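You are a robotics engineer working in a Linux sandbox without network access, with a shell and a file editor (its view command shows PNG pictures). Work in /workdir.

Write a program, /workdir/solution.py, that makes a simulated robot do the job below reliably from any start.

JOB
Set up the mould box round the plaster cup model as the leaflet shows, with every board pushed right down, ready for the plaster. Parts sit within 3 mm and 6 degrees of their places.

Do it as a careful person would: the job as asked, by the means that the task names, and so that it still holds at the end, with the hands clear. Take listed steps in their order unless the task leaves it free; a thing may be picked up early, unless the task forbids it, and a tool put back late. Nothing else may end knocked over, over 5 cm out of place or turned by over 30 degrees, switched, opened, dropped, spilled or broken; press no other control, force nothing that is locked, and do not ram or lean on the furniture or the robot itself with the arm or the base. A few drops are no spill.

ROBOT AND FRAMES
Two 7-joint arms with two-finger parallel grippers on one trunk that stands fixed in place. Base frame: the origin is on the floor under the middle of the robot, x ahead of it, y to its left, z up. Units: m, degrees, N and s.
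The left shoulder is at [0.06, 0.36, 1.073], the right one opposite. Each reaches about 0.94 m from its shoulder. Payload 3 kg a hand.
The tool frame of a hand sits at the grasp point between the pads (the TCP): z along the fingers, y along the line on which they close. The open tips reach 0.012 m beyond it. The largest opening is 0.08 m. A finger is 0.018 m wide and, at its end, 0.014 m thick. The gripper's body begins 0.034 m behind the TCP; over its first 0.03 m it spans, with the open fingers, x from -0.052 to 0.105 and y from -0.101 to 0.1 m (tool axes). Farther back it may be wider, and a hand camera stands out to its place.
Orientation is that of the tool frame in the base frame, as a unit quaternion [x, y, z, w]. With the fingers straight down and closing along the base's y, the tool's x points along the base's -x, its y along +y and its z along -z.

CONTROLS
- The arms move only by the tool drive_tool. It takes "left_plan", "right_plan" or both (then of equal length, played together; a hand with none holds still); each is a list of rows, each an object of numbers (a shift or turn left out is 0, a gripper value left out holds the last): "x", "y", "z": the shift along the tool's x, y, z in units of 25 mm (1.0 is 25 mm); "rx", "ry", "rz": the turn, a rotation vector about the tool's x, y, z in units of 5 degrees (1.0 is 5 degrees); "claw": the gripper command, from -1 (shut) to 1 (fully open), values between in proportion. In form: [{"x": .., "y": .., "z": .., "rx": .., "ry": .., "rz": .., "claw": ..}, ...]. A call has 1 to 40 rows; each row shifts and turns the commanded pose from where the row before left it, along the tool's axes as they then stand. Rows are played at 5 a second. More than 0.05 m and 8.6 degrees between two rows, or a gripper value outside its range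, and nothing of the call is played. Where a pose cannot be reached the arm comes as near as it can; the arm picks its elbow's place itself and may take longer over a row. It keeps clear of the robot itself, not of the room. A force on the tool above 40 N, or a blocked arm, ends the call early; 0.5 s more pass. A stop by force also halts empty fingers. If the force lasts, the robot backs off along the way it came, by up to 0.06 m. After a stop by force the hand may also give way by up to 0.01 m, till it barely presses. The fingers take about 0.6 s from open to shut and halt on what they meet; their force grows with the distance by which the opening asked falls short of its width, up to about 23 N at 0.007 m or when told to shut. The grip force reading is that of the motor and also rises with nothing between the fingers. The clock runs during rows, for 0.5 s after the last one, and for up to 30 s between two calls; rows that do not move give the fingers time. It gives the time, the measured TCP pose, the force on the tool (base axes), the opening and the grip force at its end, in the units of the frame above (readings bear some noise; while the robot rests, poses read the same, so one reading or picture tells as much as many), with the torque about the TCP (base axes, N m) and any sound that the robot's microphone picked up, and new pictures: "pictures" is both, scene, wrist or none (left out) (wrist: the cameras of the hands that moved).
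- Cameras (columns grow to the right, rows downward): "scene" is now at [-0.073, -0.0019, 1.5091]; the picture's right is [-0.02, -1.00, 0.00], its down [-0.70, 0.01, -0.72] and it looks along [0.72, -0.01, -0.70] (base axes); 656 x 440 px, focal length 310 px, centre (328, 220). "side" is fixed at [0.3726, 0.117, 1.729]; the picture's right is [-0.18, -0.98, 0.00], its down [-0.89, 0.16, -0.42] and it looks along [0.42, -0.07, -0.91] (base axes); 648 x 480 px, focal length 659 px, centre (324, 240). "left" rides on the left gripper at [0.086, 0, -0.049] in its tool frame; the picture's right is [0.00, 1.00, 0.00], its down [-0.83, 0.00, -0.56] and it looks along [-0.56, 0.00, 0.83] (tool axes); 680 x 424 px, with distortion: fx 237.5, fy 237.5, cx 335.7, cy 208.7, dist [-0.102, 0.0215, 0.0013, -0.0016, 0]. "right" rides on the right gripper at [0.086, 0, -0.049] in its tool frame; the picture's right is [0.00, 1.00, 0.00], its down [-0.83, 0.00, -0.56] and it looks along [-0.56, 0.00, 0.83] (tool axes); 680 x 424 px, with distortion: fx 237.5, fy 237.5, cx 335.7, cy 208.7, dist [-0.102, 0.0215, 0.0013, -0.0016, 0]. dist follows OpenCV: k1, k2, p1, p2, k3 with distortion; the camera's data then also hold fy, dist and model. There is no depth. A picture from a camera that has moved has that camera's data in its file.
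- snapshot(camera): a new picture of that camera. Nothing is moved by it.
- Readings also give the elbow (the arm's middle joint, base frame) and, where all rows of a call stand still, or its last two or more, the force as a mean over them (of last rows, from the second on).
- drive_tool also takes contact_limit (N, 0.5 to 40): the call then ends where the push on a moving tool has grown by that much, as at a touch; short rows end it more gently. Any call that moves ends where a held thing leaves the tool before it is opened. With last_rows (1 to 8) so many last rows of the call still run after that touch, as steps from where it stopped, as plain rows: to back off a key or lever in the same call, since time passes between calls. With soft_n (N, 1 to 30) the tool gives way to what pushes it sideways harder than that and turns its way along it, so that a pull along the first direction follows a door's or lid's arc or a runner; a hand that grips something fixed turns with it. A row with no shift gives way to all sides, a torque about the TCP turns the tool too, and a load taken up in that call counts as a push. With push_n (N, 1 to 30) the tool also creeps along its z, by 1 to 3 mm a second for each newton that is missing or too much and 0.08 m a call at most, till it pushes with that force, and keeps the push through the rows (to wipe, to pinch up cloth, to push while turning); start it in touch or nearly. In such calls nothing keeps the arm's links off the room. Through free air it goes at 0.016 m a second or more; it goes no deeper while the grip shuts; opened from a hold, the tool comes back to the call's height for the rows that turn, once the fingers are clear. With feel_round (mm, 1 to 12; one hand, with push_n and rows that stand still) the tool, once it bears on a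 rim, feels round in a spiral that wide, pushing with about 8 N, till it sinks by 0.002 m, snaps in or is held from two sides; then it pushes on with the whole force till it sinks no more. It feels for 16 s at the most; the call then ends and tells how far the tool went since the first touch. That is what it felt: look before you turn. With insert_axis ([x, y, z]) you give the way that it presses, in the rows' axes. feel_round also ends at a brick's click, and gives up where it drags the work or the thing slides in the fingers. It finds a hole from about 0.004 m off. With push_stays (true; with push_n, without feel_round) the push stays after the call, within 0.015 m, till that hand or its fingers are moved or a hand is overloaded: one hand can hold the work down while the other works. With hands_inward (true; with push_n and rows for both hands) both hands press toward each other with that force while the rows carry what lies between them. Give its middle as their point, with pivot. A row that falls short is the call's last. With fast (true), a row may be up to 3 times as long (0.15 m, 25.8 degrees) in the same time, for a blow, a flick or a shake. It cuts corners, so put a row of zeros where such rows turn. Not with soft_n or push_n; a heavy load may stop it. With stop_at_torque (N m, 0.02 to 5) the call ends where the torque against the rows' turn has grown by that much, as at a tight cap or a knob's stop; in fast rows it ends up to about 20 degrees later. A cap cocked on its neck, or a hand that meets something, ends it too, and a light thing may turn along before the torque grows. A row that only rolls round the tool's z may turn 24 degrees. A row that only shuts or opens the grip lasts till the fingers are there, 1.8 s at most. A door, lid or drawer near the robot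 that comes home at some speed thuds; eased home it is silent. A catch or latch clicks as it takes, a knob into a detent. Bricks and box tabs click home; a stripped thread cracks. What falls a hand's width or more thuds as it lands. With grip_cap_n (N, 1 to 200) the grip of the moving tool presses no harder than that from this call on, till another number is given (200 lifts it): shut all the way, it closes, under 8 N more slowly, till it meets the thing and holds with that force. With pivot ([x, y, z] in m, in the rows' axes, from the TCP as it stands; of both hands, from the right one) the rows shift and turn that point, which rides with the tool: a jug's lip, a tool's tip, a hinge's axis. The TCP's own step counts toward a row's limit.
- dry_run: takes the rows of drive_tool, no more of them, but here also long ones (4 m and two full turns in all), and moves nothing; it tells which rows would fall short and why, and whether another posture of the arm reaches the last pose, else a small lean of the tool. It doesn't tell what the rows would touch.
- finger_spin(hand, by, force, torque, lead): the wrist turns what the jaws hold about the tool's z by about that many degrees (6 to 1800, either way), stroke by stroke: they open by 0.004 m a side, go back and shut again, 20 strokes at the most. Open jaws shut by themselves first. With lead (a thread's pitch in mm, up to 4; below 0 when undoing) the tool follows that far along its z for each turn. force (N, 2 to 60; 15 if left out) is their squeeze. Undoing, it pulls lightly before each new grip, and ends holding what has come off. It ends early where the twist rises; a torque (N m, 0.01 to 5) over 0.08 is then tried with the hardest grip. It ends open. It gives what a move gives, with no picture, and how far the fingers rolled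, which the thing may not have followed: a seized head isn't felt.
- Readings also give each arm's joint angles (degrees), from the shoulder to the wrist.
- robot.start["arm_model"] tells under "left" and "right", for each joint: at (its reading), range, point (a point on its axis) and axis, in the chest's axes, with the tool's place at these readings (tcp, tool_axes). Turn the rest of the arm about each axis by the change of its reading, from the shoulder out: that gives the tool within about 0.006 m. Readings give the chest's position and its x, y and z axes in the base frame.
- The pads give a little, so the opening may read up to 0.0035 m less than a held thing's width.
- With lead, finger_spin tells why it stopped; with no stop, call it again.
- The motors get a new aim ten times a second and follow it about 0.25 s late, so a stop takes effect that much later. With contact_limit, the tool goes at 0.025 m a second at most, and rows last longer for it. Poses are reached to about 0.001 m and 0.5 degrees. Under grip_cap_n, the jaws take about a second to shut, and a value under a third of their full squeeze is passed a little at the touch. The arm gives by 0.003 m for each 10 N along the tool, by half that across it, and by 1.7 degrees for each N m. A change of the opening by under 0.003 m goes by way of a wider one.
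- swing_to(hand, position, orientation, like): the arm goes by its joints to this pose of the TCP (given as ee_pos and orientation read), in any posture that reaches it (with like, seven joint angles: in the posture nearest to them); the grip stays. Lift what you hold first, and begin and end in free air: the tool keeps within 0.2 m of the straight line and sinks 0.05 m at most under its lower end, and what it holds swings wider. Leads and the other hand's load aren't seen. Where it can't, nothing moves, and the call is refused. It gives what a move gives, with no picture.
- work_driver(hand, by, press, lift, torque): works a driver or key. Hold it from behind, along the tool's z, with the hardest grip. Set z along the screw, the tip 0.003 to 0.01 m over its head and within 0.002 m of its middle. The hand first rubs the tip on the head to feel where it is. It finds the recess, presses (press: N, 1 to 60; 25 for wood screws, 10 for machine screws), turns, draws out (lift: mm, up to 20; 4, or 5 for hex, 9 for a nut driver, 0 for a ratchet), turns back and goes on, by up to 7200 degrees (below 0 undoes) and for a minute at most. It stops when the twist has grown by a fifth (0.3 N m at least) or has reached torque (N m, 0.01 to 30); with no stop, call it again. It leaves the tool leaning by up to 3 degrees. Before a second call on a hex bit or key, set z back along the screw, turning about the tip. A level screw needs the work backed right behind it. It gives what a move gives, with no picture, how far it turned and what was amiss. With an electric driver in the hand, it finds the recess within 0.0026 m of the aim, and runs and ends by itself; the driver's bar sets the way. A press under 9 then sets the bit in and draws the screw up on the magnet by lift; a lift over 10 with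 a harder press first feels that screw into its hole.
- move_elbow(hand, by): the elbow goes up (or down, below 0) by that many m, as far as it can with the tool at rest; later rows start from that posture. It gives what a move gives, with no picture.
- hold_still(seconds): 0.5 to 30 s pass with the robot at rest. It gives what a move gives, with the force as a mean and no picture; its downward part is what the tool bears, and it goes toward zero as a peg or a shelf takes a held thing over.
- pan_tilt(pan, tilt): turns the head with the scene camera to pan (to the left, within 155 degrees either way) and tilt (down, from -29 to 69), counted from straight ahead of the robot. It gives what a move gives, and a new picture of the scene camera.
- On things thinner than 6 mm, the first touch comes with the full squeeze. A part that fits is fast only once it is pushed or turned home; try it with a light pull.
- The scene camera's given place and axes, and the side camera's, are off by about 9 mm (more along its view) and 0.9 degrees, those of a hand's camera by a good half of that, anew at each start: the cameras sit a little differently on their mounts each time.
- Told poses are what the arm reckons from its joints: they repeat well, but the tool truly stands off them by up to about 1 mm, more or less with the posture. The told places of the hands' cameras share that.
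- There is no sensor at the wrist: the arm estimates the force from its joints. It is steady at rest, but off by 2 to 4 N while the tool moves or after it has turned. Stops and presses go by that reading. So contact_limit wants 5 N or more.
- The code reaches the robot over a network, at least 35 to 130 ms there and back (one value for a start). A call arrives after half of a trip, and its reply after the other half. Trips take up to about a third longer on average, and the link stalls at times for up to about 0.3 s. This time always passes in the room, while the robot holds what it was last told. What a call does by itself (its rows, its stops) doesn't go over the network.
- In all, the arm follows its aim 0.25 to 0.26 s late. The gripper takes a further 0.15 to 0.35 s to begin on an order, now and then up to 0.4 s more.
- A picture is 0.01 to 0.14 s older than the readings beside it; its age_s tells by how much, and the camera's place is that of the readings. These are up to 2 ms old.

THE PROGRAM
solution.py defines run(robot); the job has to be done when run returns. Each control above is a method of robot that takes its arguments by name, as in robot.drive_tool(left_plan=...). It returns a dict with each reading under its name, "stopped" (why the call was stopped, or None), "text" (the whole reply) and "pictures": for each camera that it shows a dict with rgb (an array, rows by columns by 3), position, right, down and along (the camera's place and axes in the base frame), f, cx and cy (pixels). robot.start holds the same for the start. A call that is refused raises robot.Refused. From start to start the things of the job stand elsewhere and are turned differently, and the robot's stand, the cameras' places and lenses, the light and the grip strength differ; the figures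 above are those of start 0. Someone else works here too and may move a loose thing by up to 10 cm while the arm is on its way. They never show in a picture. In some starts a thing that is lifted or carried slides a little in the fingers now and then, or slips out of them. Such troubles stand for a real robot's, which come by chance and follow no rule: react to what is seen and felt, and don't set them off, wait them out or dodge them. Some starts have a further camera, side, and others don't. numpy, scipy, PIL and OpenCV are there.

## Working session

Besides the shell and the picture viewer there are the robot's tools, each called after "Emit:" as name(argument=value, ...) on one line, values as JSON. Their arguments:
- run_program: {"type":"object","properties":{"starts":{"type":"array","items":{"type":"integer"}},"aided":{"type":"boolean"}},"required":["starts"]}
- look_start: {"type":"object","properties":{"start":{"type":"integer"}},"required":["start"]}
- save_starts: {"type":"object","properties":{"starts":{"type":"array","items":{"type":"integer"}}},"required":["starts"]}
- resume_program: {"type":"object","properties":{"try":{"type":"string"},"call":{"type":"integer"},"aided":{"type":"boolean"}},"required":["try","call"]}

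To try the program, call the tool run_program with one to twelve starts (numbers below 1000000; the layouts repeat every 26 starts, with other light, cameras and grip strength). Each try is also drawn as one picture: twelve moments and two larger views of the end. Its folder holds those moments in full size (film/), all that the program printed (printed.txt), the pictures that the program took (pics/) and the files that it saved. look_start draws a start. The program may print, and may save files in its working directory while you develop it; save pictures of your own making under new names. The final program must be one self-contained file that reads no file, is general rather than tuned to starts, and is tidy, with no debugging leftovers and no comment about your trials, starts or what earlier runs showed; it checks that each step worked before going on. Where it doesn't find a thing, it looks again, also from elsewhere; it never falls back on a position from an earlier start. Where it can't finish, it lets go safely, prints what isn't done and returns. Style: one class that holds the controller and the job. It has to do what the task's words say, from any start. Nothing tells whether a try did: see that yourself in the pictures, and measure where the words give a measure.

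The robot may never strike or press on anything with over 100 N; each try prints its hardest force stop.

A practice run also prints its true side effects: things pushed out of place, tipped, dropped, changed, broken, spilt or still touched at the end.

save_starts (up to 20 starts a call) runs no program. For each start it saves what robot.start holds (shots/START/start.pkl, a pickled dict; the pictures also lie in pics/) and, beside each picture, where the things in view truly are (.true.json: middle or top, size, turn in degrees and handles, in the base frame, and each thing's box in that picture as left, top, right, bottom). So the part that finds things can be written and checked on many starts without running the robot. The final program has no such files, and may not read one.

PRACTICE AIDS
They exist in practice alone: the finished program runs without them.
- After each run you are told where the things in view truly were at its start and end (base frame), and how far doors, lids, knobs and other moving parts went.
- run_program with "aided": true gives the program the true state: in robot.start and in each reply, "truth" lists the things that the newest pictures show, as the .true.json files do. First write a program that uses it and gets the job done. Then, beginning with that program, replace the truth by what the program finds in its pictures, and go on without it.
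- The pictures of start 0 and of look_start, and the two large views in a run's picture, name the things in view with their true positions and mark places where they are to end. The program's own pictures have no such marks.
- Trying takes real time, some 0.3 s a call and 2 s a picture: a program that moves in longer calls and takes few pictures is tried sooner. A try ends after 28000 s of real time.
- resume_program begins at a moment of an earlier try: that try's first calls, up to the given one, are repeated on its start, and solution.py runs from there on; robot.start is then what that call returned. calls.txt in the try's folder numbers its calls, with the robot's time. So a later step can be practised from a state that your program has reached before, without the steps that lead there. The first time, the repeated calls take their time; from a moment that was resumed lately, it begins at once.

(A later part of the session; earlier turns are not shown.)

```bash
cd /workdir && cat src/a_head.py src/b_motion.py
```

```text
"""Set up the mould box round the plaster cup model, in the leaflet's order.

Lengths are in metres and angles in degrees. A pose is a 4 x 4 matrix in the base frame.
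A part's own frame has its origin in the middle of its underside, with z up.
"""
from collections import Counter
from functools import cache, partial
from itertools import combinations, product
from types import SimpleNamespace as Record

import cv2
import numpy as np
from scipy.ndimage import distance_transform_edt, gaussian_filter, map_coordinates
from scipy.optimize import least_squares
from scipy.spatial import ConvexHull, KDTree
from scipy.spatial.transform import Rotation

TABLE = 0.74
PLATE_HALF, PLATE_THICK = 0.09, 0.024
PLATE_TOP = TABLE + PLATE_THICK
GROOVE_AT, GROOVE_WIDTH, GROOVE_HALF, GROOVE_DEPTH = 0.0595, 0.0097, 0.0803, 0.005
PIN_AT, PIN_HEIGHT = 0.0375, 0.008
SPINDLE_RADIUS, SPINDLE_HEIGHT = 0.006, 0.034
BOARD_HALF, BOARD_THICK, BEVEL = 0.08, 0.009, 0.0007
RACK_HALF, RACK_FLOOR, RACK_HEIGHT, RACK_PITCH = 0.055, 0.006, 0.022, 0.037
LEAFLET_HEIGHT = 0.27
MAP_HALF, MAP_CELL = 0.48, 0.004

# Round parts: (radius, height) of their outline from the bottom up.
ROUND = {
    'key': [(0.0093, 0.0), (0.0093, 0.009), (0.0084, 0.0118), (0.0066, 0.0140), (0.0036, 0.0156), (0.001, 0.016)],
    'collar': [(0.0293, 0.0), (0.0293, 0.0112), (0.0285, 0.012)],
    'cup': [(0.027, 0.0), (0.0268, 0.012), (0.0255, 0.024), (0.0225, 0.036), (0.0175, 0.045)],
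    'ring': [(0.0148, 0.0), (0.0148, 0.0092), (0.014, 0.010)],
}
DISCS = ('collar', 'ring')
WAIST = {'key': 0.005, 'collar': 0.006, 'cup': 0.011, 'ring': 0.005}
CUP_PIN = [(0.004, 0.045), (0.004, 0.051), (0.003, 0.052)]
# Boards: height, and their cuts as (place along the board, depth); a depth below 0 is cut from below.
BOARD = {
    'pale': (0.085, [(-GROOVE_AT, 0.0425), (GROOVE_AT, 0.0425)]),
    'dark': (0.085, [(-GROOVE_AT, -0.0425), (0.0, 0.008), (GROOVE_AT, -0.0425)]),
    'bar': (0.034, [(-GROOVE_AT, -0.004), (GROOVE_AT, -0.004)]),
}
NAMES = {'key': 'mould key', 'collar': 'pouring collar', 'cup': 'cup model', 'ring': 'foot ring',
         'pale': 'pale board', 'dark': 'dark board', 'bar': 'bridge bar'}
# The leaflet's steps: the part, its place on the plate (x toward the leaflet) and its turn there.
STEPS = [('key', (x * PIN_AT, y * PIN_AT, PLATE_THICK), 0.0) for x, y in product((1, -1), (-1, 1))] \
    + [('collar', (0.0, 0.0, PLATE_THICK), 0.0), ('cup', (0.0, 0.0, PLATE_THICK + 0.012), 0.0),
       ('ring', (0.0, 0.0, PLATE_THICK + 0.057), 0.0)] \
    + [('pale', (x * GROOVE_AT, 0.0, PLATE_THICK - GROOVE_DEPTH), 90.0) for x in (1, -1)] \
    + [('dark', (0.0, y * GROOVE_AT, PLATE_THICK - GROOVE_DEPTH), 0.0) for y in (1, -1)] \
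    + [('bar', (0.0, 0.0, PLATE_THICK - GROOVE_DEPTH + 0.073), 90.0)]
# The heights over its seat from which and to which a part is lowered past each rim that it may catch on.
GATES = {'key': [(0.014, -0.004)], 'collar': [(0.04, -0.004)], 'cup': [(0.028, -0.004)], 'ring': [(0.013, -0.004)],
         'pale': [(0.011, -0.003)], 'dark': [(0.091, 0.047), (0.047, 0.0365)], 'bar': [(0.018, -0.003)]}
# How a thing is held: its width, and the height of the fingertips above its underside.
HOLD = {'key': (0.0186, 0.002), 'collar': (0.0586, 0.002), 'cup': (0.054, 0.008), 'ring': (0.0296, 0.002),
        'pale': (BOARD_THICK, 0.062), 'dark': (BOARD_THICK, 0.062), 'bar': (BOARD_THICK, 0.0195),
        'spindle': (2 * SPINDLE_RADIUS, 0.019), 'cup top': (0.049, 0.029)}
GRIP_ALONG = {'pale': (0.0, -0.018, 0.018, -0.036, 0.036), 'dark': (-0.009, 0.009, -0.018, 0.018, -0.036, 0.036),
              'bar': (0.0, -0.018, 0.018, -0.036, 0.036, -0.054, 0.054, -0.07, 0.07)}

# How well a pixel matches a material. Its red and its blue are logarithms of their ratio to its green,
# and its light is its brightest channel, all counted from the colour of the table.
MATERIALS = {
    'table': lambda red, blue, light: ramp(light, 0.35, 0.5) * band(red, -0.1, 0.13, 0.05) * band(blue, -0.18, 0.14, 0.06),
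    'plate': lambda red, blue, light: ramp(red, -0.08, -0.18) * band(blue, -0.3, 0.17, 0.1),
    'key': lambda red, blue, light: ramp(blue, -0.3, -0.6) * ramp(red + 0.3 * blue, 0.12, 0.04) * ramp(light, 0.3, 0.45),
    'brass': lambda red, blue, light: ramp(blue, -0.15, -0.4) * ramp(red + 0.3 * blue, 0.14, 0.06) * ramp(light, 0.3, 0.45),
    'collar': lambda red, blue, light: ramp(blue, 0.15, 0.3) * ramp(red, -0.05, -0.15),
    'cup': lambda red, blue, light: ramp(light, 0.35, 0.5) * band(red, -0.09, 0.15, 0.06) * band(blue, -0.33, 0.17, 0.1),
    'ring': lambda red, blue, light: ramp(light, 0.7, 0.4) * band(red, -0.14, 0.2 + ramp(light, 0.26, 0.0), 0.07)
    * band(blue, -0.21 - 3.0 * ramp(light, 0.26, 0.0), 0.25, 0.1),
    'black': lambda red, blue, light: MATERIALS['ring'](red, blue, 0.5 * light) * ramp(light, 0.65, 0.12),
    'pale': lambda red, blue, light: band(red, 0.045, 0.37, 0.06) * ramp(blue, -0.06, -0.13) * ramp(light - red, 0.0, 0.2),
    'dark': lambda red, blue, light: band(red, 0.16, 0.78, 0.15) * ramp(light, 0.8, 0.62) * ramp(blue + 2.6 * red, -0.15, 0.05),
    'pale top': lambda red, blue, light: band(red, 0.04, 0.22, 0.06) * band(blue, -0.5, -0.08, 0.07) * ramp(light, 0.7, 0.9),
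    'dark top': lambda red, blue, light: band(red, 0.26, 0.6, 0.14) * band(light, 0.33, 0.68, 0.12) * ramp(blue, -0.9, -0.7),
    'bar': lambda red, blue, light: ramp(red, 0.6, 0.8) * ramp(light, 0.15, 0.28),
}

HANDS = ('left', 'right')
OTHER = {'left': 'right', 'right': 'left'}
WRIST_BACK, WRIST_OFFSET, ARM_LENGTH = 0.207, 0.088, 0.719
TURN_MIDDLE, TURN_RANGE = {'left': -45.0, 'right': 45.0}, 150.0
EASY_POSTURE = [0.0, -30.0, 0.0, 150.0, 0.0, 60.0, 0.0]
OPEN, SWAP_OPENING, TIP = 0.08, 0.035, 0.012
HIGH, HOVER, EASY_REACH, HANDS_APART = 1.05, 0.06, 0.778, 0.3
OVER_ALL = PLATE_TOP + 0.095
# How a board may have slid in the fingers: by how much it has sunk, and by how much it has swung.
SLIDES = list(product((0.004, 0.008, 0.013, 0.018), (0.0, -4.0, 4.0)))
SWINGS = [(0.0, swing) for swing in range(-120, 121, 6)]
# Where to try next, in a part's own x and y, when it has come down on a rim.
HOPS = 0.0011 * np.array([(0, 0), (0, 0), (1, 0), (-1, 0), (0, 1), (0, -1), (1, 1), (-1, -1), (1, -1), (-1, 1), (2, 0), (-2, 0)])


class Stuck(Exception):
    """The job can't go on."""


def pose(place=(0.0, 0.0, 0.0), yaw=0.0, pitch=0.0):
    """A frame at this place, turned about the vertical and then about its own y."""
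    cy, sy, cp, sp = np.cos(np.radians(yaw)), np.sin(np.radians(yaw)), np.cos(np.radians(pitch)), np.sin(np.radians(pitch))
    return np.array([[cy * cp, -sy, cy * sp, place[0]], [sy * cp, cy, sy * sp, place[1]],
                     [-sp, 0.0, cp, place[2]], [0.0, 0.0, 0.0, 1.0]])


def hand_pose(place, yaw=0.0, tilt=0.0):
    """Fingers down, the camera looking toward yaw; a tilt above 0 leans the fingertips that way."""
    return pose(place, yaw, 180.0 - tilt)


def rigid(place, matrix):
    out = np.eye(4)
    out[:3, :3], out[:3, 3] = matrix, place
    return out


def nudge(step):
    """The frame for a shift (first three numbers) and a rotation vector (last three)."""
    return rigid(step[:3], Rotation.from_rotvec(step[3:]).as_matrix())


def inverse(frame):
    return rigid(-frame[:3, :3].T @ frame[:3, 3], frame[:3, :3].T)


def apply(frame, points):
    return np.asarray(points) @ frame[:3, :3].T + frame[:3, 3]


def shifted(frame, shift):
    return rigid(frame[:3, 3] + shift, frame[:3, :3])


def raised(frame, height):
    return shifted(frame, (0.0, 0.0, height))


def gap(first, second):
    """The level distance between two frames."""
    return np.linalg.norm(first[:2, 3] - second[:2, 3])


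def yaw_of(frame):
    return np.degrees(np.arctan2(-frame[0, 1], frame[1, 1]))


def wrap(angle, period=360.0):
    return (angle + period / 2) % period - period / 2


def heading(angle):
    return np.array([np.cos(np.radians(angle)), np.sin(np.radians(angle)), 0.0])


def unit(vectors):
    return vectors / np.maximum(np.linalg.norm(vectors, axis=-1, keepdims=True), 1e-12)


def ramp(value, zero, one):
    return np.clip((value - zero) / (one - zero), 0.0, 1.0)


def band(value, low, high, soft):
    return ramp(value, low - soft / 2, low + soft / 2) * ramp(value, high + soft / 2, high - soft / 2)


def corners(low, high):
    return np.array(list(product(*zip(low, high))))


def finger_boxes(opening):
    """Both fingers as boxes (low corner, high corner) in the tool frame."""
    half = opening / 2
    steps = [(0.0092, 0.0, 0.0145, -0.008, 0.012), (0.0095, 0.006, 0.020, -0.018, -0.008),
             (0.0105, 0.003, 0.027, -0.036, -0.018)]
    boxes = []
    for wide, inner, outer, top, tip in steps:
        boxes.append(((-wide, half + inner, top), (wide, half + outer, tip)))
        boxes.append(((-wide, -half - outer, top), (wide, -half - inner, tip)))
    return boxes


def body_boxes():
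    """The gripper's body, its camera and the wrist as boxes in the tool frame."""
    return [((-0.022, -0.102, -0.06), (0.022, 0.102, -0.034)), ((-0.033, -0.104, -0.13), (0.033, 0.104, -0.06)),
            ((-0.054, -0.02, -0.10), (-0.02, 0.02, -0.04)), ((0.072, -0.018, -0.09), (0.113, 0.018, -0.055)),
            ((0.083, -0.018, -0.06), (0.10, 0.018, -0.043)), ((0.03, -0.01, -0.10), (0.08, 0.01, -0.062)),
            ((-0.06, -0.09, -0.28), (0.06, 0.09, -0.11))]


def part_boxes(kind):
    """A part as boxes in its own frame."""
    if kind == 'plate':
        return [((-PLATE_HALF, -PLATE_HALF, 0.0), (PLATE_HALF, PLATE_HALF, PLATE_THICK))]
    if kind == 'slot':
        return [((-RACK_HALF, -RACK_PITCH / 2, -RACK_FLOOR), (RACK_HALF, RACK_PITCH / 2, RACK_HEIGHT - RACK_FLOOR))]
    if kind == 'spindle':
        return [((-SPINDLE_RADIUS, -SPINDLE_RADIUS, 0.0), (SPINDLE_RADIUS, SPINDLE_RADIUS, SPINDLE_HEIGHT))]
    if kind in ROUND:
        rings = ROUND[kind] + (CUP_PIN if kind == 'cup' else [])
        return [((-r * x, -r * y, z0), (r * x, r * y, z1)) for (r, z0), (_, z1) in zip(rings, rings[1:]) if z1 > z0
                for x, y in ([(1.0, 0.45), (0.8, 0.8), (0.45, 1.0)] if r > 0.02 else [(1.0, 1.0)])]
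    height, cuts = BOARD[kind]
    spans, start = [], -BOARD_HALF
    for at, depth in cuts:
        spans.append((start, at - GROOVE_WIDTH / 2, 0.0, height))
        start = at + GROOVE_WIDTH / 2
        spans.append((at - GROOVE_WIDTH / 2, start, max(0.0, -depth), height - max(0.0, depth)))
    spans.append((start, BOARD_HALF, 0.0, height))
    return [((x0, -BOARD_THICK / 2, z0), (x1, BOARD_THICK / 2, z1)) for x0, x1, z0, z1 in spans]


def box_skin(low, high, cell=0.004):
    """Points all over a box's faces."""
    axes = [np.linspace(a, b, int((b - a) / cell) + 2) for a, b in zip(low, high)]
    points = np.stack(np.meshgrid(*axes), -1).reshape(-1, 3)
    return points[((points == low) | (points == high)).any(1)]


@cache
def part_skin(kind):
    """Points all over a part, in its own frame."""
    if kind == 'plate':
        return np.vstack([box_skin((-PLATE_HALF, -PLATE_HALF, PLATE_THICK / 2), (PLATE_HALF, PLATE_HALF, PLATE_THICK), 0.006)]
                         + [round_skin([(0.003, PIN_HEIGHT)], 6) + (x, y, PLATE_THICK) for x, y in product((-PIN_AT, PIN_AT), repeat=2)])
    if kind == 'slot':
        return box_skin(*part_boxes(kind)[0], 0.006)
    if kind == 'spindle':
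        return round_skin([(SPINDLE_RADIUS, z) for z in np.linspace(0.0, SPINDLE_HEIGHT, 8)], 12)
    if kind in BOARD:
        return box_skin((-BOARD_HALF, -BOARD_THICK / 2, 0.0), (BOARD_HALF, BOARD_THICK / 2, BOARD[kind][0]), 0.006)
    radii, heights = np.transpose(ROUND[kind] + (CUP_PIN if kind == 'cup' else []))
    side = [(np.interp(z, heights, radii), z) for z in np.linspace(0.0, heights[-1], int(heights[-1] / 0.003) + 2)]
    faces = [(r, z) for rim, z in (ROUND[kind][0], ROUND[kind][-1]) for r in np.arange(rim - 0.01, 0.0, -0.01)]
    return round_skin(side + faces, 32)


def hull_samples(kind, count, random):
    """Points strewn over a part's hull, counted from its middle, their normals scaled by area, and that middle."""
    skin = part_skin(kind)
    middle = (skin.min(0) + skin.max(0)) / 2
    hull = ConvexHull(skin - middle)
    triangles = hull.points[hull.simplices]
    areas = np.linalg.norm(np.cross(*(triangles[:, 1:] - triangles[:, :1]).transpose(1, 0, 2)), axis=1)
    chosen = np.searchsorted(np.cumsum(areas), (np.arange(count) + 0.5) / count * areas.sum())
    points = (random.dirichlet(np.ones(3), count)[..., None] * triangles[chosen]).sum(1)
    return points, hull.equations[chosen, :3] * hull.area / count, middle


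def distance(points, boxes):
    """The least distance from the points to the boxes; below 0 where a point is inside one."""
    if not len(points):
        return np.inf
    low, high = np.array(boxes).transpose(1, 0, 2)[:, :, None]
    beyond = np.maximum(low - points, points - high)
    return float((np.linalg.norm(np.maximum(beyond, 0.0), axis=-1) + np.minimum(beyond.max(-1), 0.0)).min())


def tip_pose(tilt):
    """The pose of a hand whose pads have their lowest part just over the origin."""
    frame = hand_pose((0.0, 0.0, 0.0), 0.0, tilt)
    touch, corner = apply(frame, [(0.005 * np.clip(tilt / 30.0, -1, 1), 0.0, TIP), (0.009 * np.sign(tilt), 0.0, TIP)])
    return shifted(frame, (-touch[0], 0.0, -corner[2]))


def grip_pose(kind, tilt, along=0.0):
    """The hand's pose in the frame of the thing that it holds."""
    return shifted(tip_pose(tilt), (along, 0.0, HOLD[kind][1]))


def standing(kind, grip):
    """The frame of a part just over the origin, held with this grip as nearly upright as the table lets the hand tilt."""
    if kind in BOARD:
        return np.eye(4)
    frame = tip_pose(np.clip(np.degrees(np.arctan2(-grip[2, 0], -grip[2, 2])), -42.0, 26.0)) @ inverse(grip)
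    skin = apply(frame, part_skin(kind))
    return shifted(frame, -np.r_[skin[:, :2].mean(0), min(skin[:, 2].min(), 0.0)])


def every_way_up(kind, frame):
    """A round part at this frame, turned every way about its middle; the cup is turned about its pin."""
    pivot, step = (pose((0.0, 0.0, CUP_PIN[0][1] + 0.0035)), 20) if kind == 'cup' else (pose(part_skin(kind).mean(0)), 45)
    return [pose((frame @ pivot)[:3, 3], yaw, lean) @ inverse(pivot) for lean in range(0, 91 if kind in DISCS else 181, step)
            for yaw in np.linspace(0.0, 360.0, 1 + int(360 / step * np.sin(np.radians(lean))), endpoint=False)]


def round_grips(kind, frame):
    """Ways to take a round part that lies at this frame, as (cost, the hand's pose in that frame, the width that it holds)."""
    for yaw, tilt in product(range(0, 360, 20), (0, 15, -20, -40)):
        yield 0.01 * abs(tilt), pose(yaw=yaw) @ grip_pose(kind, tilt), HOLD[kind][0]
    waist, toward = apply(frame, (0.0, 0.0, WAIST[kind])), np.degrees(np.arctan2(frame[1, 2], frame[0, 2]))
    for yaw, tilt, dip in product(range(0, 360, 30 if kind == 'key' else 180), (0, 14, 28, -15, -30, -45), (0.007, 0.0035)):
        grip = inverse(frame) @ raised(pose(waist, toward + yaw), -dip) @ tip_pose(tilt)
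< truncated lines 297-354 >
...].min() for box in boxes)


def between_pads(held):
    """A part's frame in the tool's, once the pads have squared it."""
    frame = pose((held[0, 3], 0.0, held[2, 3]), 0.0, np.degrees(np.arctan2(held[0, 2], held[2, 2])))
    return frame if held[1, 1] > 0.0 else frame @ pose(yaw=180.0)


def first_hit(eye, points, solids, margin):
    """At what share of the way from the eye to each point it meets one of the solids, each a frame with its boxes."""
    out = np.full(len(points), np.inf)
    for frame, boxes in solids:
        back = inverse(frame)
        start = apply(back, eye)
        way = apply(back, points) - start
        way[np.abs(way) < 1e-9] = 1e-9
        for low, high in boxes:
            a, b = (np.array(low) - margin - start) / way, (np.array(high) + margin - start) / way
            enter, leave = np.minimum(a, b).max(1), np.maximum(a, b).min(1)
            out = np.where((enter < leave) & (leave > 0.0), np.minimum(out, enter), out)
    return out


def hidden(eye, points, solids, margin):
    return first_hit(eye, points, solids, margin) < 1.0


def plate_edges(eye):
    """Points on the edges of the plate's top, their direction, the side that looks brighter, and no creases."""
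    rows = []
    beside = np.r_[np.linspace(-0.05, 0.05, 26), -0.077, -0.073, -0.069, 0.069, 0.073, 0.077]
    for quarter in range(4):
        turn = pose((0.0, 0.0, PLATE_THICK), 90.0 * quarter)
        edge = [(GROOVE_AT + side * GROOVE_WIDTH / 2, y, side) for side in (-1, 1) for y in beside]
        edge += [(GROOVE_HALF, side * GROOVE_AT + y, 1) for side in (-1, 1) for y in (-0.002, 0.0, 0.002)]
        if eye @ turn[:3, 0] < PLATE_HALF:
            edge += [(PLATE_HALF, y, 1) for y in np.linspace(-0.085, 0.085, 30)]
        edge = np.array(edge)
        rows.append((apply(turn, edge * (1, 1, 0)), np.tile(turn[:3, 1], (len(edge), 1)), edge[:, 2:] * turn[:3, 0],
                     np.zeros(len(edge), bool)))
    return [np.concatenate(column) for column in zip(*rows)]


def round_skin(rings, count=90):
    angle = np.linspace(0, 2 * np.pi, count, endpoint=False)
    return np.vstack([np.c_[r * np.cos(angle), r * np.sin(angle), np.full(count, z)] for r, z in rings])


def round_edges(rings, eye, count=48):
    """Points on the outline of a round body as seen from the eye, their direction, the way out, and no creases."""
    skin = round_skin(rings)
    along = unit(skin.mean(0) - eye)
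    across = unit(np.cross(along, (0.31, 0.53, 0.79)))
    flat = (skin - eye) @ np.c_[across, np.cross(along, across)] / ((skin - eye) @ along)[:, None]
    order = cv2.convexHull((flat * 1000).astype(np.float32), returnPoints=False)[:, 0]
    order = np.r_[order, order[0]]
    run = np.r_[0, np.cumsum(np.linalg.norm(np.diff(flat[order], axis=0), axis=1))]
    at = (np.arange(count) + 0.5) / count * run[-1]
    points = np.stack([np.interp(at, run, skin[order, axis]) for axis in range(3)], 1)
    tangents = unit(np.diff(skin[order], axis=0))[np.searchsorted(run, at) - 1]
    return points, tangents, points - skin.mean(0), np.zeros(count, bool)


def board_edges(kind, eye):
    """Points on the edges of a board as seen from the eye, their direction, the way out, and which are creases."""
    height, cuts = BOARD[kind]
    x, y, z = np.eye(3)
    half = GROOVE_WIDTH / 2
    rims = [(side * BOARD_HALF * x, side * BOARD_HALF * x + height * z, side * x) for side in (-1, 1)]
    knees = []
    for level, up in ((height, 1), (0.0, -1)):
        mine = [(at, abs(depth)) for at, depth in cuts if depth * up > 0]
        stops = [-BOARD_HALF] + [at + side * half for at, _ in mine for side in (-1, 1)] + [BOARD_HALF]
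        for a, b in zip(stops[::2], stops[1::2]):
            rims.append((a * x + level * z, b * x + level * z, up * z))
            knees += [(a * x + level * z, -x, up * z), (b * x + level * z, x, up * z)]
        for (at, depth), side in product(mine, (-1, 1)):
            mouth = (at + side * half) * x + level * z
            rims.append((mouth, mouth - up * depth * z, -side * x))
    edges = [(a + side * BOARD_THICK / 2 * y, b + side * BOARD_THICK / 2 * y, face, side * y)
             for a, b, face in rims for side in (-1, 1)]
    edges += [(knee - BOARD_THICK / 2 * y, knee + BOARD_THICK / 2 * y, first, second) for knee, first, second in knees]
    rows = []
    for a, b, first, second in edges:
        facing = unit(eye - a) @ np.c_[first, second]
        crease = facing.min() > 0.08 and (b - a)[0] == 0.0
        if facing.max() < 0.0 or (facing.min() > 0.0 and not crease):
            continue
        length = np.linalg.norm(b - a)
        count = max(7, int(length / 0.004))
        spare = min(0.002, length / 3)
        points = a + np.linspace(spare, length - spare, count)[:, None] * unit(b - a)
        out = unit(np.cross(b - a, points - eye))
        out *= np.sign(out @ (first + second))[:, None]
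        inset = (first + second) / 2 if crease else np.where((out @ first > out @ second)[:, None], second, first)
        rows.append((points - BEVEL * inset, np.tile(unit(b - a), (count, 1)), out, np.full(count, crease)))
    points, tangents, outward, creases = (np.concatenate(column) for column in zip(*rows))
    shown = ~hidden(eye, points + 0.0012 * np.where(creases[:, None], unit(eye - points), outward), [(np.eye(4), part_boxes(kind))], -0.0003)
    return points[shown], tangents[shown], outward[shown], creases[shown]


def shape_of(kind, screens, offset=np.eye(4)):
    """What to look for of a thing: its edges, the material inside them, and the solids that may hide them."""
    if kind == 'plate':
        edges, material = plate_edges, None
    elif kind == 'cup':
        edges, material = partial(round_edges, CUP_PIN), 'brass'
    elif kind == 'cup body':
        edges, material = partial(round_edges, ROUND['cup']), 'cup'
    else:
        edges, material = partial(board_edges, kind) if kind in BOARD else partial(round_edges, ROUND[kind]), kind
    return Record(edges=edges, material=material, screens=screens, offset=offset)


class MouldBox:
    """The controller of the two arms, and the job."""

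    def __init__(self, robot):
        self.robot = robot
        self.reading = dict(robot.start)
        chest = rigid(robot.start['chest position'], np.array(robot.start['chest axes']).T)
        self.shoulder = {hand: apply(chest, robot.start['arm_model'][hand]['point'][1]) for hand in HANDS}
        self.home = {hand: hand_pose((place[0] + 0.36, place[1] * 1.06, HIGH + 0.02)) for hand, place in self.shoulder.items()}
        self.aim = {hand: self.tool(hand) for hand in HANDS}
        self.told_mount = {hand: inverse(self.tool(hand)) @ self.told_camera(robot.start['pictures'][hand])
                           for hand in HANDS}
        self.mount = dict(self.told_mount)
        self.white = {}
        self.random = np.random.default_rng(0)
        self.plate = self.middle = self.leaflet = None
        self.table_map = self.ground = self.backdrop = None
        self.rack, self.stands = [], []
        self.clutter = np.zeros((0, 3))
        self.loose = []
        self.refused = []
        self.active = None
        self.load = None
        self.cramped = set()
        self.rescues = 0
        self.steps = [Record(kind=kind, seat=pose(place, yaw), done=False, checked=False, source=None, tries=0, slips=0, proud=0.0)
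                      for kind, place, yaw in STEPS]

    # ------------------------------------------------------------------ moving

    def call(self, control, **arguments):
        try:
            reply = getattr(self.robot, control)(**arguments)
        except self.robot.Refused as refusal:
            reply = {'stopped': f'refused: {refusal}', 'text': ''}
        self.reading.update(reply)
        return reply

    def tool(self, hand):
        """The measured pose of a hand."""
        return rigid(self.reading[hand + '_ee_pos'], Rotation.from_quat(self.reading[hand + '_orientation']).as_matrix())

    def opening(self, hand):
        return self.reading[hand + '_opening']

    def force(self, hand):
        return np.array(self.reading[hand + '_ft_force'])

    def azimuth(self, hand, place):
        return np.degrees(np.arctan2(place[1] - self.shoulder[hand][1], place[0] - self.shoulder[hand][0]))

    def wrist_turn(self, hand, frame):
        """The hand's yaw counted from the way the arm points, on the side to which the wrist can turn."""
        return wrap(yaw_of(frame) - self.azimuth(hand, frame[:3, 3]) - TURN_MIDDLE[hand]) + TURN_MIDDLE[hand]

    def slack(self, hand, frame):
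        """How far the arm is from being stretched at this pose."""
        way = frame[:3, 3] - WRIST_BACK * frame[:3, 2] - self.shoulder[hand]
        along = way @ frame[:3, 2]
        return ARM_LENGTH - np.hypot(along, np.sqrt(max(way @ way - along ** 2, 0.0)) - WRIST_OFFSET)

    def between(self, hand, start, goal, step=0.04, turn=8.0):
        """The poses of a straight move, which turns the way round that the wrist allows."""
        yaws = [self.wrist_turn(hand, end) + self.azimuth(hand, end[:3, 3]) for end in (start, goal)]
        leans = [pose(yaw=-yaw)[:3, :3] @ end[:3, :3] for yaw, end in zip(yaws, (start, goal))]
        lean = Rotation.from_matrix(leans[0].T @ leans[1]).as_rotvec()
        shift = goal[:3, 3] - start[:3, 3]
        angle = abs(yaws[1] - yaws[0]) + np.degrees(np.linalg.norm(lean))
        count = int(np.ceil(max(np.linalg.norm(shift) / step, angle / turn, 1.0)))
        return [pose(start[:3, 3] + t * shift, yaws[0] + t * (yaws[1] - yaws[0]))
                @ rigid((0, 0, 0), leans[0] @ Rotation.from_rotvec(t * lean).as_matrix())
                for t in np.arange(1, count + 1) / count]

    @staticmethod
    def rows(start, path):
        out = []
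        for here, there in zip([start] + path, path):
            step = inverse(here) @ there
            turn = Rotation.from_matrix(step[:3, :3]).as_rotvec(degrees=True)
            out.append(dict(zip(('x', 'y', 'z', 'rx', 'ry', 'rz'), map(float, np.r_[step[:3, 3] / 0.025, turn / 5.0]))))
        return out

    def path(self, hand, goals, step, turn=8.0):
        poses = [self.aim[hand]]
        for goal in goals:
            poses += self.between(hand, poses[-1], goal, step, turn)
        return poses[1:]

    def reachable(self, hand, *goals):
        """Whether the arm could go through these poses from where it is."""
        rows = self.rows(self.aim[hand], self.path(hand, goals, 0.3, 30.0))
        reply = self.call('dry_run', **{hand + '_plan': rows})
        return not reply['stopped'] and 'short' not in reply['text']

    def move(self, hand, *goals, step=0.04, rest=1, opening=None, leg=40, **options):
        """Go through these poses, so many rows at a time. Returns why the move was stopped, or None."""
        rows = self.rows(self.aim[hand], self.path(hand, goals, step) + [goals[-1]] * rest)
        if opening is not None:
            rows[0]['claw'] = float(np.clip(2 * opening / OPEN - 1, -1, 1))
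        for first in range(0, len(rows), leg):
            if first and not options:
                self.raise_elbow(hand)
            stopped = self.call('drive_tool', **{hand + '_plan': rows[first:first + leg]}, **options)['stopped']
            if stopped:
                self.aim[hand] = self.tool(hand)
                return stopped
        self.aim[hand] = goals[-1]
        return None

    def by_wall(self, hand):
        """Whether this arm may be close to a wall; the leaflet stands in front of one."""
        return self.leaflet is None or (self.leaflet[:3, 3] - self.shoulder[hand]) @ heading(yaw_of(self.leaflet)) < 0.15

    def raise_elbow(self, hand):
        """Take the elbow back up if it has swung out sideways."""
        across = heading(self.azimuth(hand, apply(self.tool(hand), (0.0, 0.0, -WRIST_BACK))) + 90.0)
        aside = (self.reading[hand + '_elbow'] - self.shoulder[hand]) @ across
        if abs(aside) > (0.045 if self.by_wall(hand) else 0.09):
            self.call('move_elbow', hand=hand, by=0.2)
            self.note('elbow', hand, float(aside), float((self.reading[hand + '_elbow'] - self.shoulder[hand]) @ across), self.reading[hand + '_joint angles'])

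    def miss(self, hand, goal, point=(0.0, 0.0, 0.0)):
        """What the hand lacks to be at the goal, in base axes: the shift of a point that it carries, and the turn."""
        tool = self.tool(hand)
        return apply(goal, point) - apply(tool, point), Rotation.from_matrix(goal[:3, :3] @ tool[:3, :3].T).as_rotvec(degrees=True)

    def settle(self, hand, goal, point=(0.0, 0.0, 0.0), near=0.0006, square=0.35, tries=4):
        """In free air, take out what is left of the error, on those axes where it is over half a step of the arm."""
        for _ in range(tries):
            turn = self.miss(hand, goal)[1]
            turn = turn * (np.abs(turn) > square)
            shift = self.miss(hand, goal, np.multiply(point, not turn.any()))[0]
            shift = shift * (np.abs(shift) > near)
            if not (shift.any() or turn.any()):
                break
            self.aim[hand] = rigid(goal[:3, 3] - shift, Rotation.from_rotvec(-turn, degrees=True).as_matrix() @ goal[:3, :3])
            self.move(hand, goal)

    def go(self, hand, *goals, **options):
        """A move through free air. Returns whether the hand has arrived."""
        if self.move(hand, *goals, leg=3 if self.by_wall(hand) else 12, **options):
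            return False
        self.raise_elbow(hand)
        self.settle(hand, goals[-1], near=0.002, square=1.0, tries=2)
        shift, turn = self.miss(hand, goals[-1])
        return np.linalg.norm(shift) < 0.005 and np.linalg.norm(turn) < 2.5

    def set_fingers(self, hand, opening):
        self.call('drive_tool', **{hand + '_plan': [{'claw': float(np.clip(2 * opening / OPEN - 1, -1, 1))}]})

    def within_reach(self, hand, frame, spare=0.025):
        """This pose, drawn in toward the shoulder as far as is needed."""
        while self.slack(hand, frame) < spare:
            frame = shifted(frame, -0.005 * heading(self.azimuth(hand, frame[:3, 3])))
        return frame

    def park(self, hand):
        """Take a hand up and back to its own side."""
        here, home = self.aim[hand], self.home[hand]
        if np.linalg.norm(here[:3, 3] - home[:3, 3]) > 0.01:
            self.go(hand, self.within_reach(hand, raised(here, max(0.0, HIGH - here[2, 3])), 0.005), home, step=0.048)
        if self.wound(hand):
            self.call('swing_to', hand=hand, position=home[:3, 3].tolist(), like=EASY_POSTURE,
                      orientation=Rotation.from_matrix(home[:3, :3]).as_quat().tolist())
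            self.aim[hand] = self.tool(hand)
            self.note('swung', hand, self.reading[hand + '_joint angles'])

    def wound(self, hand):
        """Whether the shoulder has turned so far round that its stops would be in the way."""
        return abs(self.reading[hand + '_joint angles'][0]) > 100.0
```

```bash
cd /workdir && sed -n 205,275p src/a_head.py
```

```text
                for x, y in ([(1.0, 0.45), (0.8, 0.8), (0.45, 1.0)] if r > 0.02 else [(1.0, 1.0)])]
    height, cuts = BOARD[kind]
    spans, start = [], -BOARD_HALF
    for at, depth in cuts:
        spans.append((start, at - GROOVE_WIDTH / 2, 0.0, height))
        start = at + GROOVE_WIDTH / 2
        spans.append((at - GROOVE_WIDTH / 2, start, max(0.0, -depth), height - max(0.0, depth)))
    spans.append((start, BOARD_HALF, 0.0, height))
    return [((x0, -BOARD_THICK / 2, z0), (x1, BOARD_THICK / 2, z1)) for x0, x1, z0, z1 in spans]


def box_skin(low, high, cell=0.004):
    """Points all over a box's faces."""
    axes = [np.linspace(a, b, int((b - a) / cell) + 2) for a, b in zip(low, high)]
    points = np.stack(np.meshgrid(*axes), -1).reshape(-1, 3)
    return points[((points == low) | (points == high)).any(1)]


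@cache
def part_skin(kind):
    """Points all over a part, in its own frame."""
    if kind == 'plate':
        return np.vstack([box_skin((-PLATE_HALF, -PLATE_HALF, PLATE_THICK / 2), (PLATE_HALF, PLATE_HALF, PLATE_THICK), 0.006)]
                         + [round_skin([(0.003, PIN_HEIGHT)], 6) + (x, y, PLATE_THICK) for x, y in product((-PIN_AT, PIN_AT), repeat=2)])
    if kind == 'slot':
        return box_skin(*part_boxes(kind)[0], 0.006)
    if kind == 'spindle':
        return round_skin([(SPINDLE_RADIUS, z) for z in np.linspace(0.0, SPINDLE_HEIGHT, 8)], 12)
    if kind in BOARD:
        return box_skin((-BOARD_HALF, -BOARD_THICK / 2, 0.0), (BOARD_HALF, BOARD_THICK / 2, BOARD[kind][0]), 0.006)
    radii, heights = np.transpose(ROUND[kind] + (CUP_PIN if kind == 'cup' else []))
    side = [(np.interp(z, heights, radii), z) for z in np.linspace(0.0, heights[-1], int(heights[-1] / 0.003) + 2)]
    faces = [(r, z) for rim, z in (ROUND[kind][0], ROUND[kind][-1]) for r in np.arange(rim - 0.01, 0.0, -0.01)]
    return round_skin(side + faces, 32)


def hull_samples(kind, count, random):
    """Points strewn over a part's hull, counted from its middle, their normals scaled by area, and that middle."""
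    skin = part_skin(kind)
    middle = (skin.min(0) + skin.max(0)) / 2
    hull = ConvexHull(skin - middle)
    triangles = hull.points[hull.simplices]
    areas = np.linalg.norm(np.cross(*(triangles[:, 1:] - triangles[:, :1]).transpose(1, 0, 2)), axis=1)
    chosen = np.searchsorted(np.cumsum(areas), (np.arange(count) + 0.5) / count * areas.sum())
    points = (random.dirichlet(np.ones(3), count)[..., None] * triangles[chosen]).sum(1)
    return points, hull.equations[chosen, :3] * hull.area / count, middle


def distance(points, boxes):
    """The least distance from the points to the boxes; below 0 where a point is inside one."""
    if not len(points):
        return np.inf
    low, high = np.array(boxes).transpose(1, 0, 2)[:, :, None]
    beyond = np.maximum(low - points, points - high)
    return float((np.linalg.norm(np.maximum(beyond, 0.0), axis=-1) + np.minimum(beyond.max(-1), 0.0)).min())


def tip_pose(tilt):
    """The pose of a hand whose pads have their lowest part just over the origin."""
    frame = hand_pose((0.0, 0.0, 0.0), 0.0, tilt)
    touch, corner = apply(frame, [(0.005 * np.clip(tilt / 30.0, -1, 1), 0.0, TIP), (0.009 * np.sign(tilt), 0.0, TIP)])
    return shifted(frame, (-touch[0], 0.0, -corner[2]))


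def grip_pose(kind, tilt, along=0.0):
    """The hand's pose in the frame of the thing that it holds."""
    return shifted(tip_pose(tilt), (along, 0.0, HOLD[kind][1]))


def standing(kind, grip):
    """The frame of a part just over the origin, held with this grip as nearly upright as the table lets the hand tilt."""
```

```bash
cd /workdir && cat src/e_plan.py
```

```text
    # ------------------------------------------------------------------ planning

    def obstacles(self, but=None, slide=0.0):
        """Points on everything that a hand must keep off, with the plate slid by so much."""
        here, self.plate = self.plate, shifted(self.plate, slide)
        clouds = [self.clutter] + [apply(frame, part_skin(kind)) for kind, frame in self.things(but) + [('plate', self.plate)]]
        self.plate = here
        if self.leaflet is not None:
            clouds.append(apply(self.leaflet, box_skin((-0.004, -0.5, 0.0), (-0.003, 0.5, LEAFLET_HEIGHT + 0.04), 0.012)))
        return np.vstack(clouds)

    @staticmethod
    def clearance(frame, boxes, cloud, enough=0.02):
        """How far these boxes, carried by the frame, stay from the points; counted up to enough."""
        points = apply(inverse(frame), cloud)
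        low, high = np.min(boxes, (0, 1)) - enough, np.max(boxes, (0, 1)) + enough
        return min(enough, distance(points[((points > low) & (points < high)).all(1)], boxes))

    def strain(self, hand, frame):
        """How awkward a pose is for the arm; infinite if it is out of reach."""
        slack, turn = self.slack(hand, frame), abs(self.wrist_turn(hand, frame) - TURN_MIDDLE[hand])
        if slack < 0.005 or turn > TURN_RANGE or gap(frame, self.home[OTHER[hand]]) < HANDS_APART - 0.05:
            return np.inf
        return 2.0 * ramp(slack, 0.025, 0.005) ** 2 + 0.3 * (turn / TURN_RANGE) ** 2

    def was_refused(self, hand, frame):
        return any(hand == who and np.allclose(frame, where, atol=0.02) for who, where in self.refused)

    def best_pose(self, hand, frames, opening, cloud):
        """(cost, pose) for the pose among these that is easiest on the arm and clearest for the hand."""
        best = (np.inf, None)
        for strain, frame in sorted(((self.strain(hand, frame), frame) for frame in frames), key=lambda pair: pair[0]):
            if strain >= best[0]:
                break
            if self.was_refused(hand, frame):
                continue
            tips = apply(frame, corners(*finger_boxes(opening)[0]))[:, 2].min()
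            fingers = self.clearance(frame, finger_boxes(opening), cloud[cloud[:, 2] > tips - 0.001])
            body = min(self.clearance(frame, body_boxes(), cloud), lowest(frame, body_boxes()) - TABLE)
            if fingers > 0.001 and body > 0.003:
                cost = strain + 3.0 * ramp(fingers, 0.006, 0.001) + 3.0 * ramp(body, 0.015, 0.003)
                best = min(best, (cost, frame), key=lambda pair: pair[0])
        return best

    def plan(self, kind, source, target, but, turning=True):
        """The best way to take a thing from one frame to another in one grip, or None."""
        if kind in BOARD:
            grips = [(0.04 * abs(tilt) + 15.0 * abs(along) + 10.0 * max(along, 0.0), grip_pose(kind, tilt, along))
                     for tilt, along in product((0, 10, -10, 18, -20, -30, -40), GRIP_ALONG[kind])]
        else:
            grips = [((0.08 if kind == 'key' else 0.04) * abs(tilt), grip_pose(kind, tilt)) for tilt in (0, 10, -10, 18, -20, -28, -36, -45, -55)]
        yaws = (0.0, 180.0) if kind in BOARD else np.arange(0.0, 360.0, 15.0)
        cloud = self.obstacles(but)
        clouds = [cloud, cloud if turning else self.obstacles(but, target[:3, 3] - source[:3, 3])]
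        near = [cloud[np.linalg.norm(cloud[:, :2] - end[:2, 3], axis=1) < 0.3] for cloud, end in zip(clouds, (source, target))]
        best = Record(cost=np.inf)
        for (cost, grip), hand in product(sorted(grips, key=lambda pair: pair[0]), HANDS):
            cost += 0.2 * (hand != self.active)
            room = self.clearance(grip, body_boxes(), part_skin(kind.split()[0]))
            cost += 2.0 * ramp(room, 0.012, 0.002) * (kind in BOARD)
            if cost >= best.cost or room < 0.001:
                continue
            poses = [[end @ pose(yaw=yaw) @ grip for yaw in yaws] for end in (source, target)]
            if min(self.strain(hand, frame) for frame in poses[1]) == np.inf:
                continue
            pick_cost, pick = self.best_pose(hand, poses[0], self.wide(kind), near[0])
            if cost + pick_cost >= best.cost:
                continue
            if not turning:
                poses[1] = [shifted(pick, target[:3, 3] - source[:3, 3])]
            place_cost, place = self.best_pose(hand, poses[1], self.wide(kind), near[1])
            if cost + pick_cost + place_cost < best.cost:
                best = Record(cost=cost + pick_cost + place_cost, hand=hand, grip=grip, pick=pick, place=place)
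        return best if best.cost < np.inf else None

    @staticmethod
    def wide(kind):
        """The opening with which the fingers go round a thing."""
        return HOLD[kind][0] + (0.0095 if kind in BOARD else 0.012)

    def free_slides(self):
        """The straight slides on the table that the plate can make without touching anything."""
        cell = 0.003
        level = self.grid(self.plate[:3, 3], 0.39, cell, 0.0)
        cloud = np.vstack([self.clutter] + [apply(part.frame, part_skin(part.kind)) for part in self.loose])
        taken = np.zeros(level.shape[:2], np.uint8)
        column, row = ((cloud[:, :2] - level[0, 0, :2]) / cell).round().astype(int).T
        inside = (np.minimum(row, column) >= 0) & (np.maximum(row, column) < len(taken))
        taken[row[inside], column[inside]] = 1
        square = np.abs(apply(pose(yaw=-yaw_of(self.plate)), self.grid((0, 0), 0.132, cell, 0.0))).max(-1) < PLATE_HALF
        blocked = cv2.dilate(taken, square.astype(np.uint8))
        room = (distance_transform_edt(1 - blocked) - distance_transform_edt(blocked)) * cell
        slides = self.grid((0, 0), 0.24, 0.006, 0.0).reshape(-1, 3)
        ways = np.linspace(0, 1, 40)[:, None, None] * slides
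        rooms = map_coordinates(room, (ways[..., 1] / cell + len(room) // 2, ways[..., 0] / cell + len(room) // 2), order=1)
        return slides[(rooms >= np.minimum(0.009, rooms[0] - 0.0005 + 0.1 * np.linalg.norm(ways, axis=-1))).all(0)]

    def slide_nearer(self, step):
        """The slide that brings the places for this step and its like within easy reach, or None if none is worth it."""
        def alike(kind):
            return kind == step.kind or (kind in BOARD and step.kind in BOARD)

        store = np.mean([part.frame[:3, 3] for part in self.loose if alike(part.kind)], axis=0)
        shoulder = min(self.shoulder.values(), key=lambda place: np.linalg.norm(place - store))
        seats = np.array([(self.plate @ other.seat)[:3, 3] for other in self.steps if alike(other.kind) and not other.done])
        slides = np.vstack([np.zeros(3), self.free_slides()])
        far = np.linalg.norm((seats[:, None] + slides - shoulder)[..., :2], axis=-1).max(0)
        cost = np.maximum(far, EASY_REACH) + 0.15 * np.linalg.norm(slides, axis=1)
        return slides[cost.argmin()] if cost[0] - cost.min() > 0.012 else None

    def choose(self, step):
        """The plan and the loose part that suit this step best; (None, None) if there is no way."""
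        plans = [(self.plan(step.kind, part.frame, self.plate @ step.seat, part), part)
                 for part in self.loose if part.kind == step.kind and not part.stray]
        return min((pair for pair in plans if pair[0]), key=lambda pair: pair[0].cost, default=(None, None))

    def slide_clear(self, step, cost):
        """A short slide of the plate after which this step is much easier than at this cost, or None."""
        here, best = self.plate, (cost - 1.0, None)
        slides = [slide for slide in self.free_slides() if np.allclose(wrap(slide, 0.024), 0.0) and slide.any()]
        for slide in sorted(slides, key=np.linalg.norm)[:60]:
            if 15.0 * np.linalg.norm(slide) + 1.0 >= best[0]:
                break
            self.plate = shifted(here, slide)
            plan, _ = self.choose(step)
            if plan is not None and plan.cost + 15.0 * np.linalg.norm(slide) < best[0]:
                best = (plan.cost + 15.0 * np.linalg.norm(slide), slide)
        self.plate = here
        return best[1]

    def plan_stand(self, hand, kind, grip, cloud):
        """A frame on bare table, where parts have stood before, at which this hand can stand a part; or None."""
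        frames = np.array([pose(place, yaw) for place in self.table_map[::5, ::5].reshape(-1, 3)
                           if self.off_ground(place) < 0.0 for yaw in range(0, 360, 30)])
        feet = frames[:, None, :2, 3] + frames[:, None, :2, 0] * np.linspace(-1, 1, 7)[:, None] * part_skin(kind)[:, 0].max()
        room = np.minimum(KDTree(cloud[:, :2]).query(feet)[0].min(1), 0.08) - 0.1 * np.abs(frames[:, 0, 3] - self.plate[0, 3])
        room[self.off_ground(feet).max(1) > 0.015] = -np.inf
        for least in (0.07, 0.055, 0.04, 0.028, 0.018):
            cost, place = self.best_pose(hand, frames[room > least] @ grip, self.wide(kind), cloud)
            if cost < 1.0 or place is not None and least < 0.03:
                return place @ inverse(grip)
        return None

    def clear_path(self, path, opening, cloud, own, margin):
        """Whether a hand keeps off the table and the cloud at these poses, and its body also off the part that it is to take."""
        fingers, body = finger_boxes(opening), body_boxes()
        cloud = cloud[np.linalg.norm(cloud - path[0][:3, 3], axis=1) < 0.5]
        return all(lowest(frame, fingers) > TABLE + margin / 2 and lowest(frame, body) > TABLE + 2 * margin
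                   and self.clearance(frame, fingers, cloud) > margin and self.clearance(frame, body, cloud) > 2 * margin
                   and self.clearance(frame, body, own) > 0.004 for frame in path)

    def plan_rescue(self, part):
        """The best way to take up a fallen part so that it can be stood on the table, or None."""
        kind, choices = part.kind, []
        for (cost, grip, width), hand in product(board_grips(kind) if kind in BOARD else round_grips(kind, part.frame), HANDS):
            pick = part.frame @ grip
            cost += self.strain(hand, pick) + (3.0 * (1.0 + pick[2, 2]) + 2.0 * (not can_stand(grip))) * (kind in BOARD)
            if pick[2, 2] < -0.3 and cost < np.inf and not self.was_refused(hand, pick):
                choices.append(Record(cost=cost, kind=kind, hand=hand, grip=grip, width=width, opening=min(OPEN, width + 0.013)))
        own = apply(part.frame, part_skin(kind))
        cloud = np.vstack([self.obstacles(part)] + [apply(frame, part_skin('slot')) for frame in self.rack])
        for plan in sorted(choices, key=lambda plan: plan.cost):
            path = [part.frame @ plan.grip @ pose(-back * way_in(kind, plan.grip)) for back in (0.0, 0.012, 0.025, 0.04)]
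            path += [raised(path[-1], up) for up in (0.02, 0.045, 0.08)]
            if self.clear_path(path, plan.opening, cloud, own, 0.002) and self.reachable(plan.hand, path[-1], path[0]) \
                    and self.plan_onward(plan, cloud):
                return plan
        return None

    def plan_onward(self, load, cloud):
        """Where to take a rescued part: over a spot on the table, or to the other hand, with its grip; or None."""
        upright = standing(load.kind, load.grip)
        spot = self.plan_stand(load.hand, load.kind, upright @ load.grip, cloud) if load.kind in ROUND or can_stand(load.grip) else None
        if spot is not None:
            return Record(frame=raised(spot @ upright, 0.05), stand=spot @ upright)
        swap = self.plan_swap(load, cloud) if load.kind in BOARD else None
        return swap if swap and self.plan_stand(OTHER[load.hand], load.kind, swap.grip, cloud) is not None else None

    def plan_swap(self, load, cloud):
        """Where in the air, and with which grip, the other hand can take a rescued board by its top edge; or None."""
        giver, taker, choices = load.hand, OTHER[load.hand], []
        across = unit(self.shoulder[taker] - self.shoulder[giver])
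        skin = apply(load.grip, hand_skin(load.opening))
        for tilt, along, yaw in product((0, -20), (0.0, -0.02, 0.02, -0.04, 0.04), (0.0, 180.0)):
            grip = pose(yaw=yaw) @ grip_pose(load.kind, tilt, along)
            room = self.clearance(grip, finger_boxes(SWAP_OPENING) + body_boxes(), skin, 0.05)
            if room < 0.02:
                continue
            facing = Rotation.align_vectors([across], [unit(load.grip[:3, 2] - grip[:3, 2])])[0].as_matrix()
            for spin, swing in product(np.radians(range(0, 360, 20)), (0, -25, 25, -50, 50)):
                frame = pose(yaw=swing) @ nudge(np.r_[0.0, 0.0, 0.0, spin * across]) @ rigid((0.0, 0.0, 0.0), facing)
                hands = np.array([frame @ load.grip, frame @ grip])
                if hands[:, 2, 2].max() < 0.1 and np.abs(hands[:, 2, 1]).max() < 0.85:
                    low = min(lowest(frame, part_boxes(load.kind)), *(lowest(each, body_boxes()) for each in hands))
                    frame = shifted(frame, np.r_[self.middle[:2] - hands[:, :2, 3].mean(0), OVER_ALL + 0.015 - low])
                    cost = 2.0 * hands[:, 2, 2].sum() + 0.02 * (abs(swing) + abs(tilt)) + 20.0 * abs(along) - 40.0 * room \
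                        + 3.0 * (self.strain(giver, frame @ load.grip) + self.strain(taker, frame @ grip))
                    choices.append(Record(cost=cost, frame=frame, grip=grip, stand=None))
        for swap in sorted(choices, key=lambda swap: swap.cost)[:12]:
            give, take = swap.frame @ load.grip, swap.frame @ swap.grip
            if swap.cost < np.inf and all(self.clearance(each, body_boxes(), cloud) > 0.014 for each in (give, take)) \
                    and self.reachable(giver, give) and self.reachable(taker, take @ pose((0.0, 0.0, -0.12)), take):
                return swap
        return None

    def plan_press(self, kind, frame, along, but):
        """The hand and its pose with the shut fingertips on top of a board, near this place along it; or (None, None)."""
        top = raised(frame, BOARD[kind][0] - HOLD[kind][1])
        cloud, choices = self.obstacles(but), []
        for hand, tilt, off in product(HANDS, (0, 12, -12, -25, -40), (0.0, -0.012, 0.012, -0.03, 0.03, -0.045, 0.045)):
            if abs(along + off) < 0.06 and (abs(along + off) > 0.01 or not tilt):
                frames = [top @ pose((along + off, 0.0, 0.0), yaw) @ grip_pose(kind, tilt) for yaw in (0.0, 180.0)]
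                choices += [(self.strain(hand, frame) + 30.0 * abs(off) + 0.02 * abs(tilt) + 0.7 * (hand != self.active), hand, frame)
                            for frame in frames]
        for cost, hand, frame in sorted(choices, key=lambda choice: choice[0]):
            if cost < np.inf and self.clearance(frame, body_boxes(), cloud) > 0.006:
                return hand, frame
        return None, None

    def plan_slide(self, slide):
        """How to draw the plate along: by its spindle, or by the cup once that is on."""
        cup = [step for step in self.steps if step.kind == 'cup' and step.done]
        kind, seat, but = ('cup top', cup[0].seat, cup[0]) if cup else ('spindle', pose((0.0, 0.0, PLATE_THICK)), 'spindle')
        handle = self.plate @ seat
        return kind, self.plan(kind, handle, shifted(handle, slide), but, turning=False)
```

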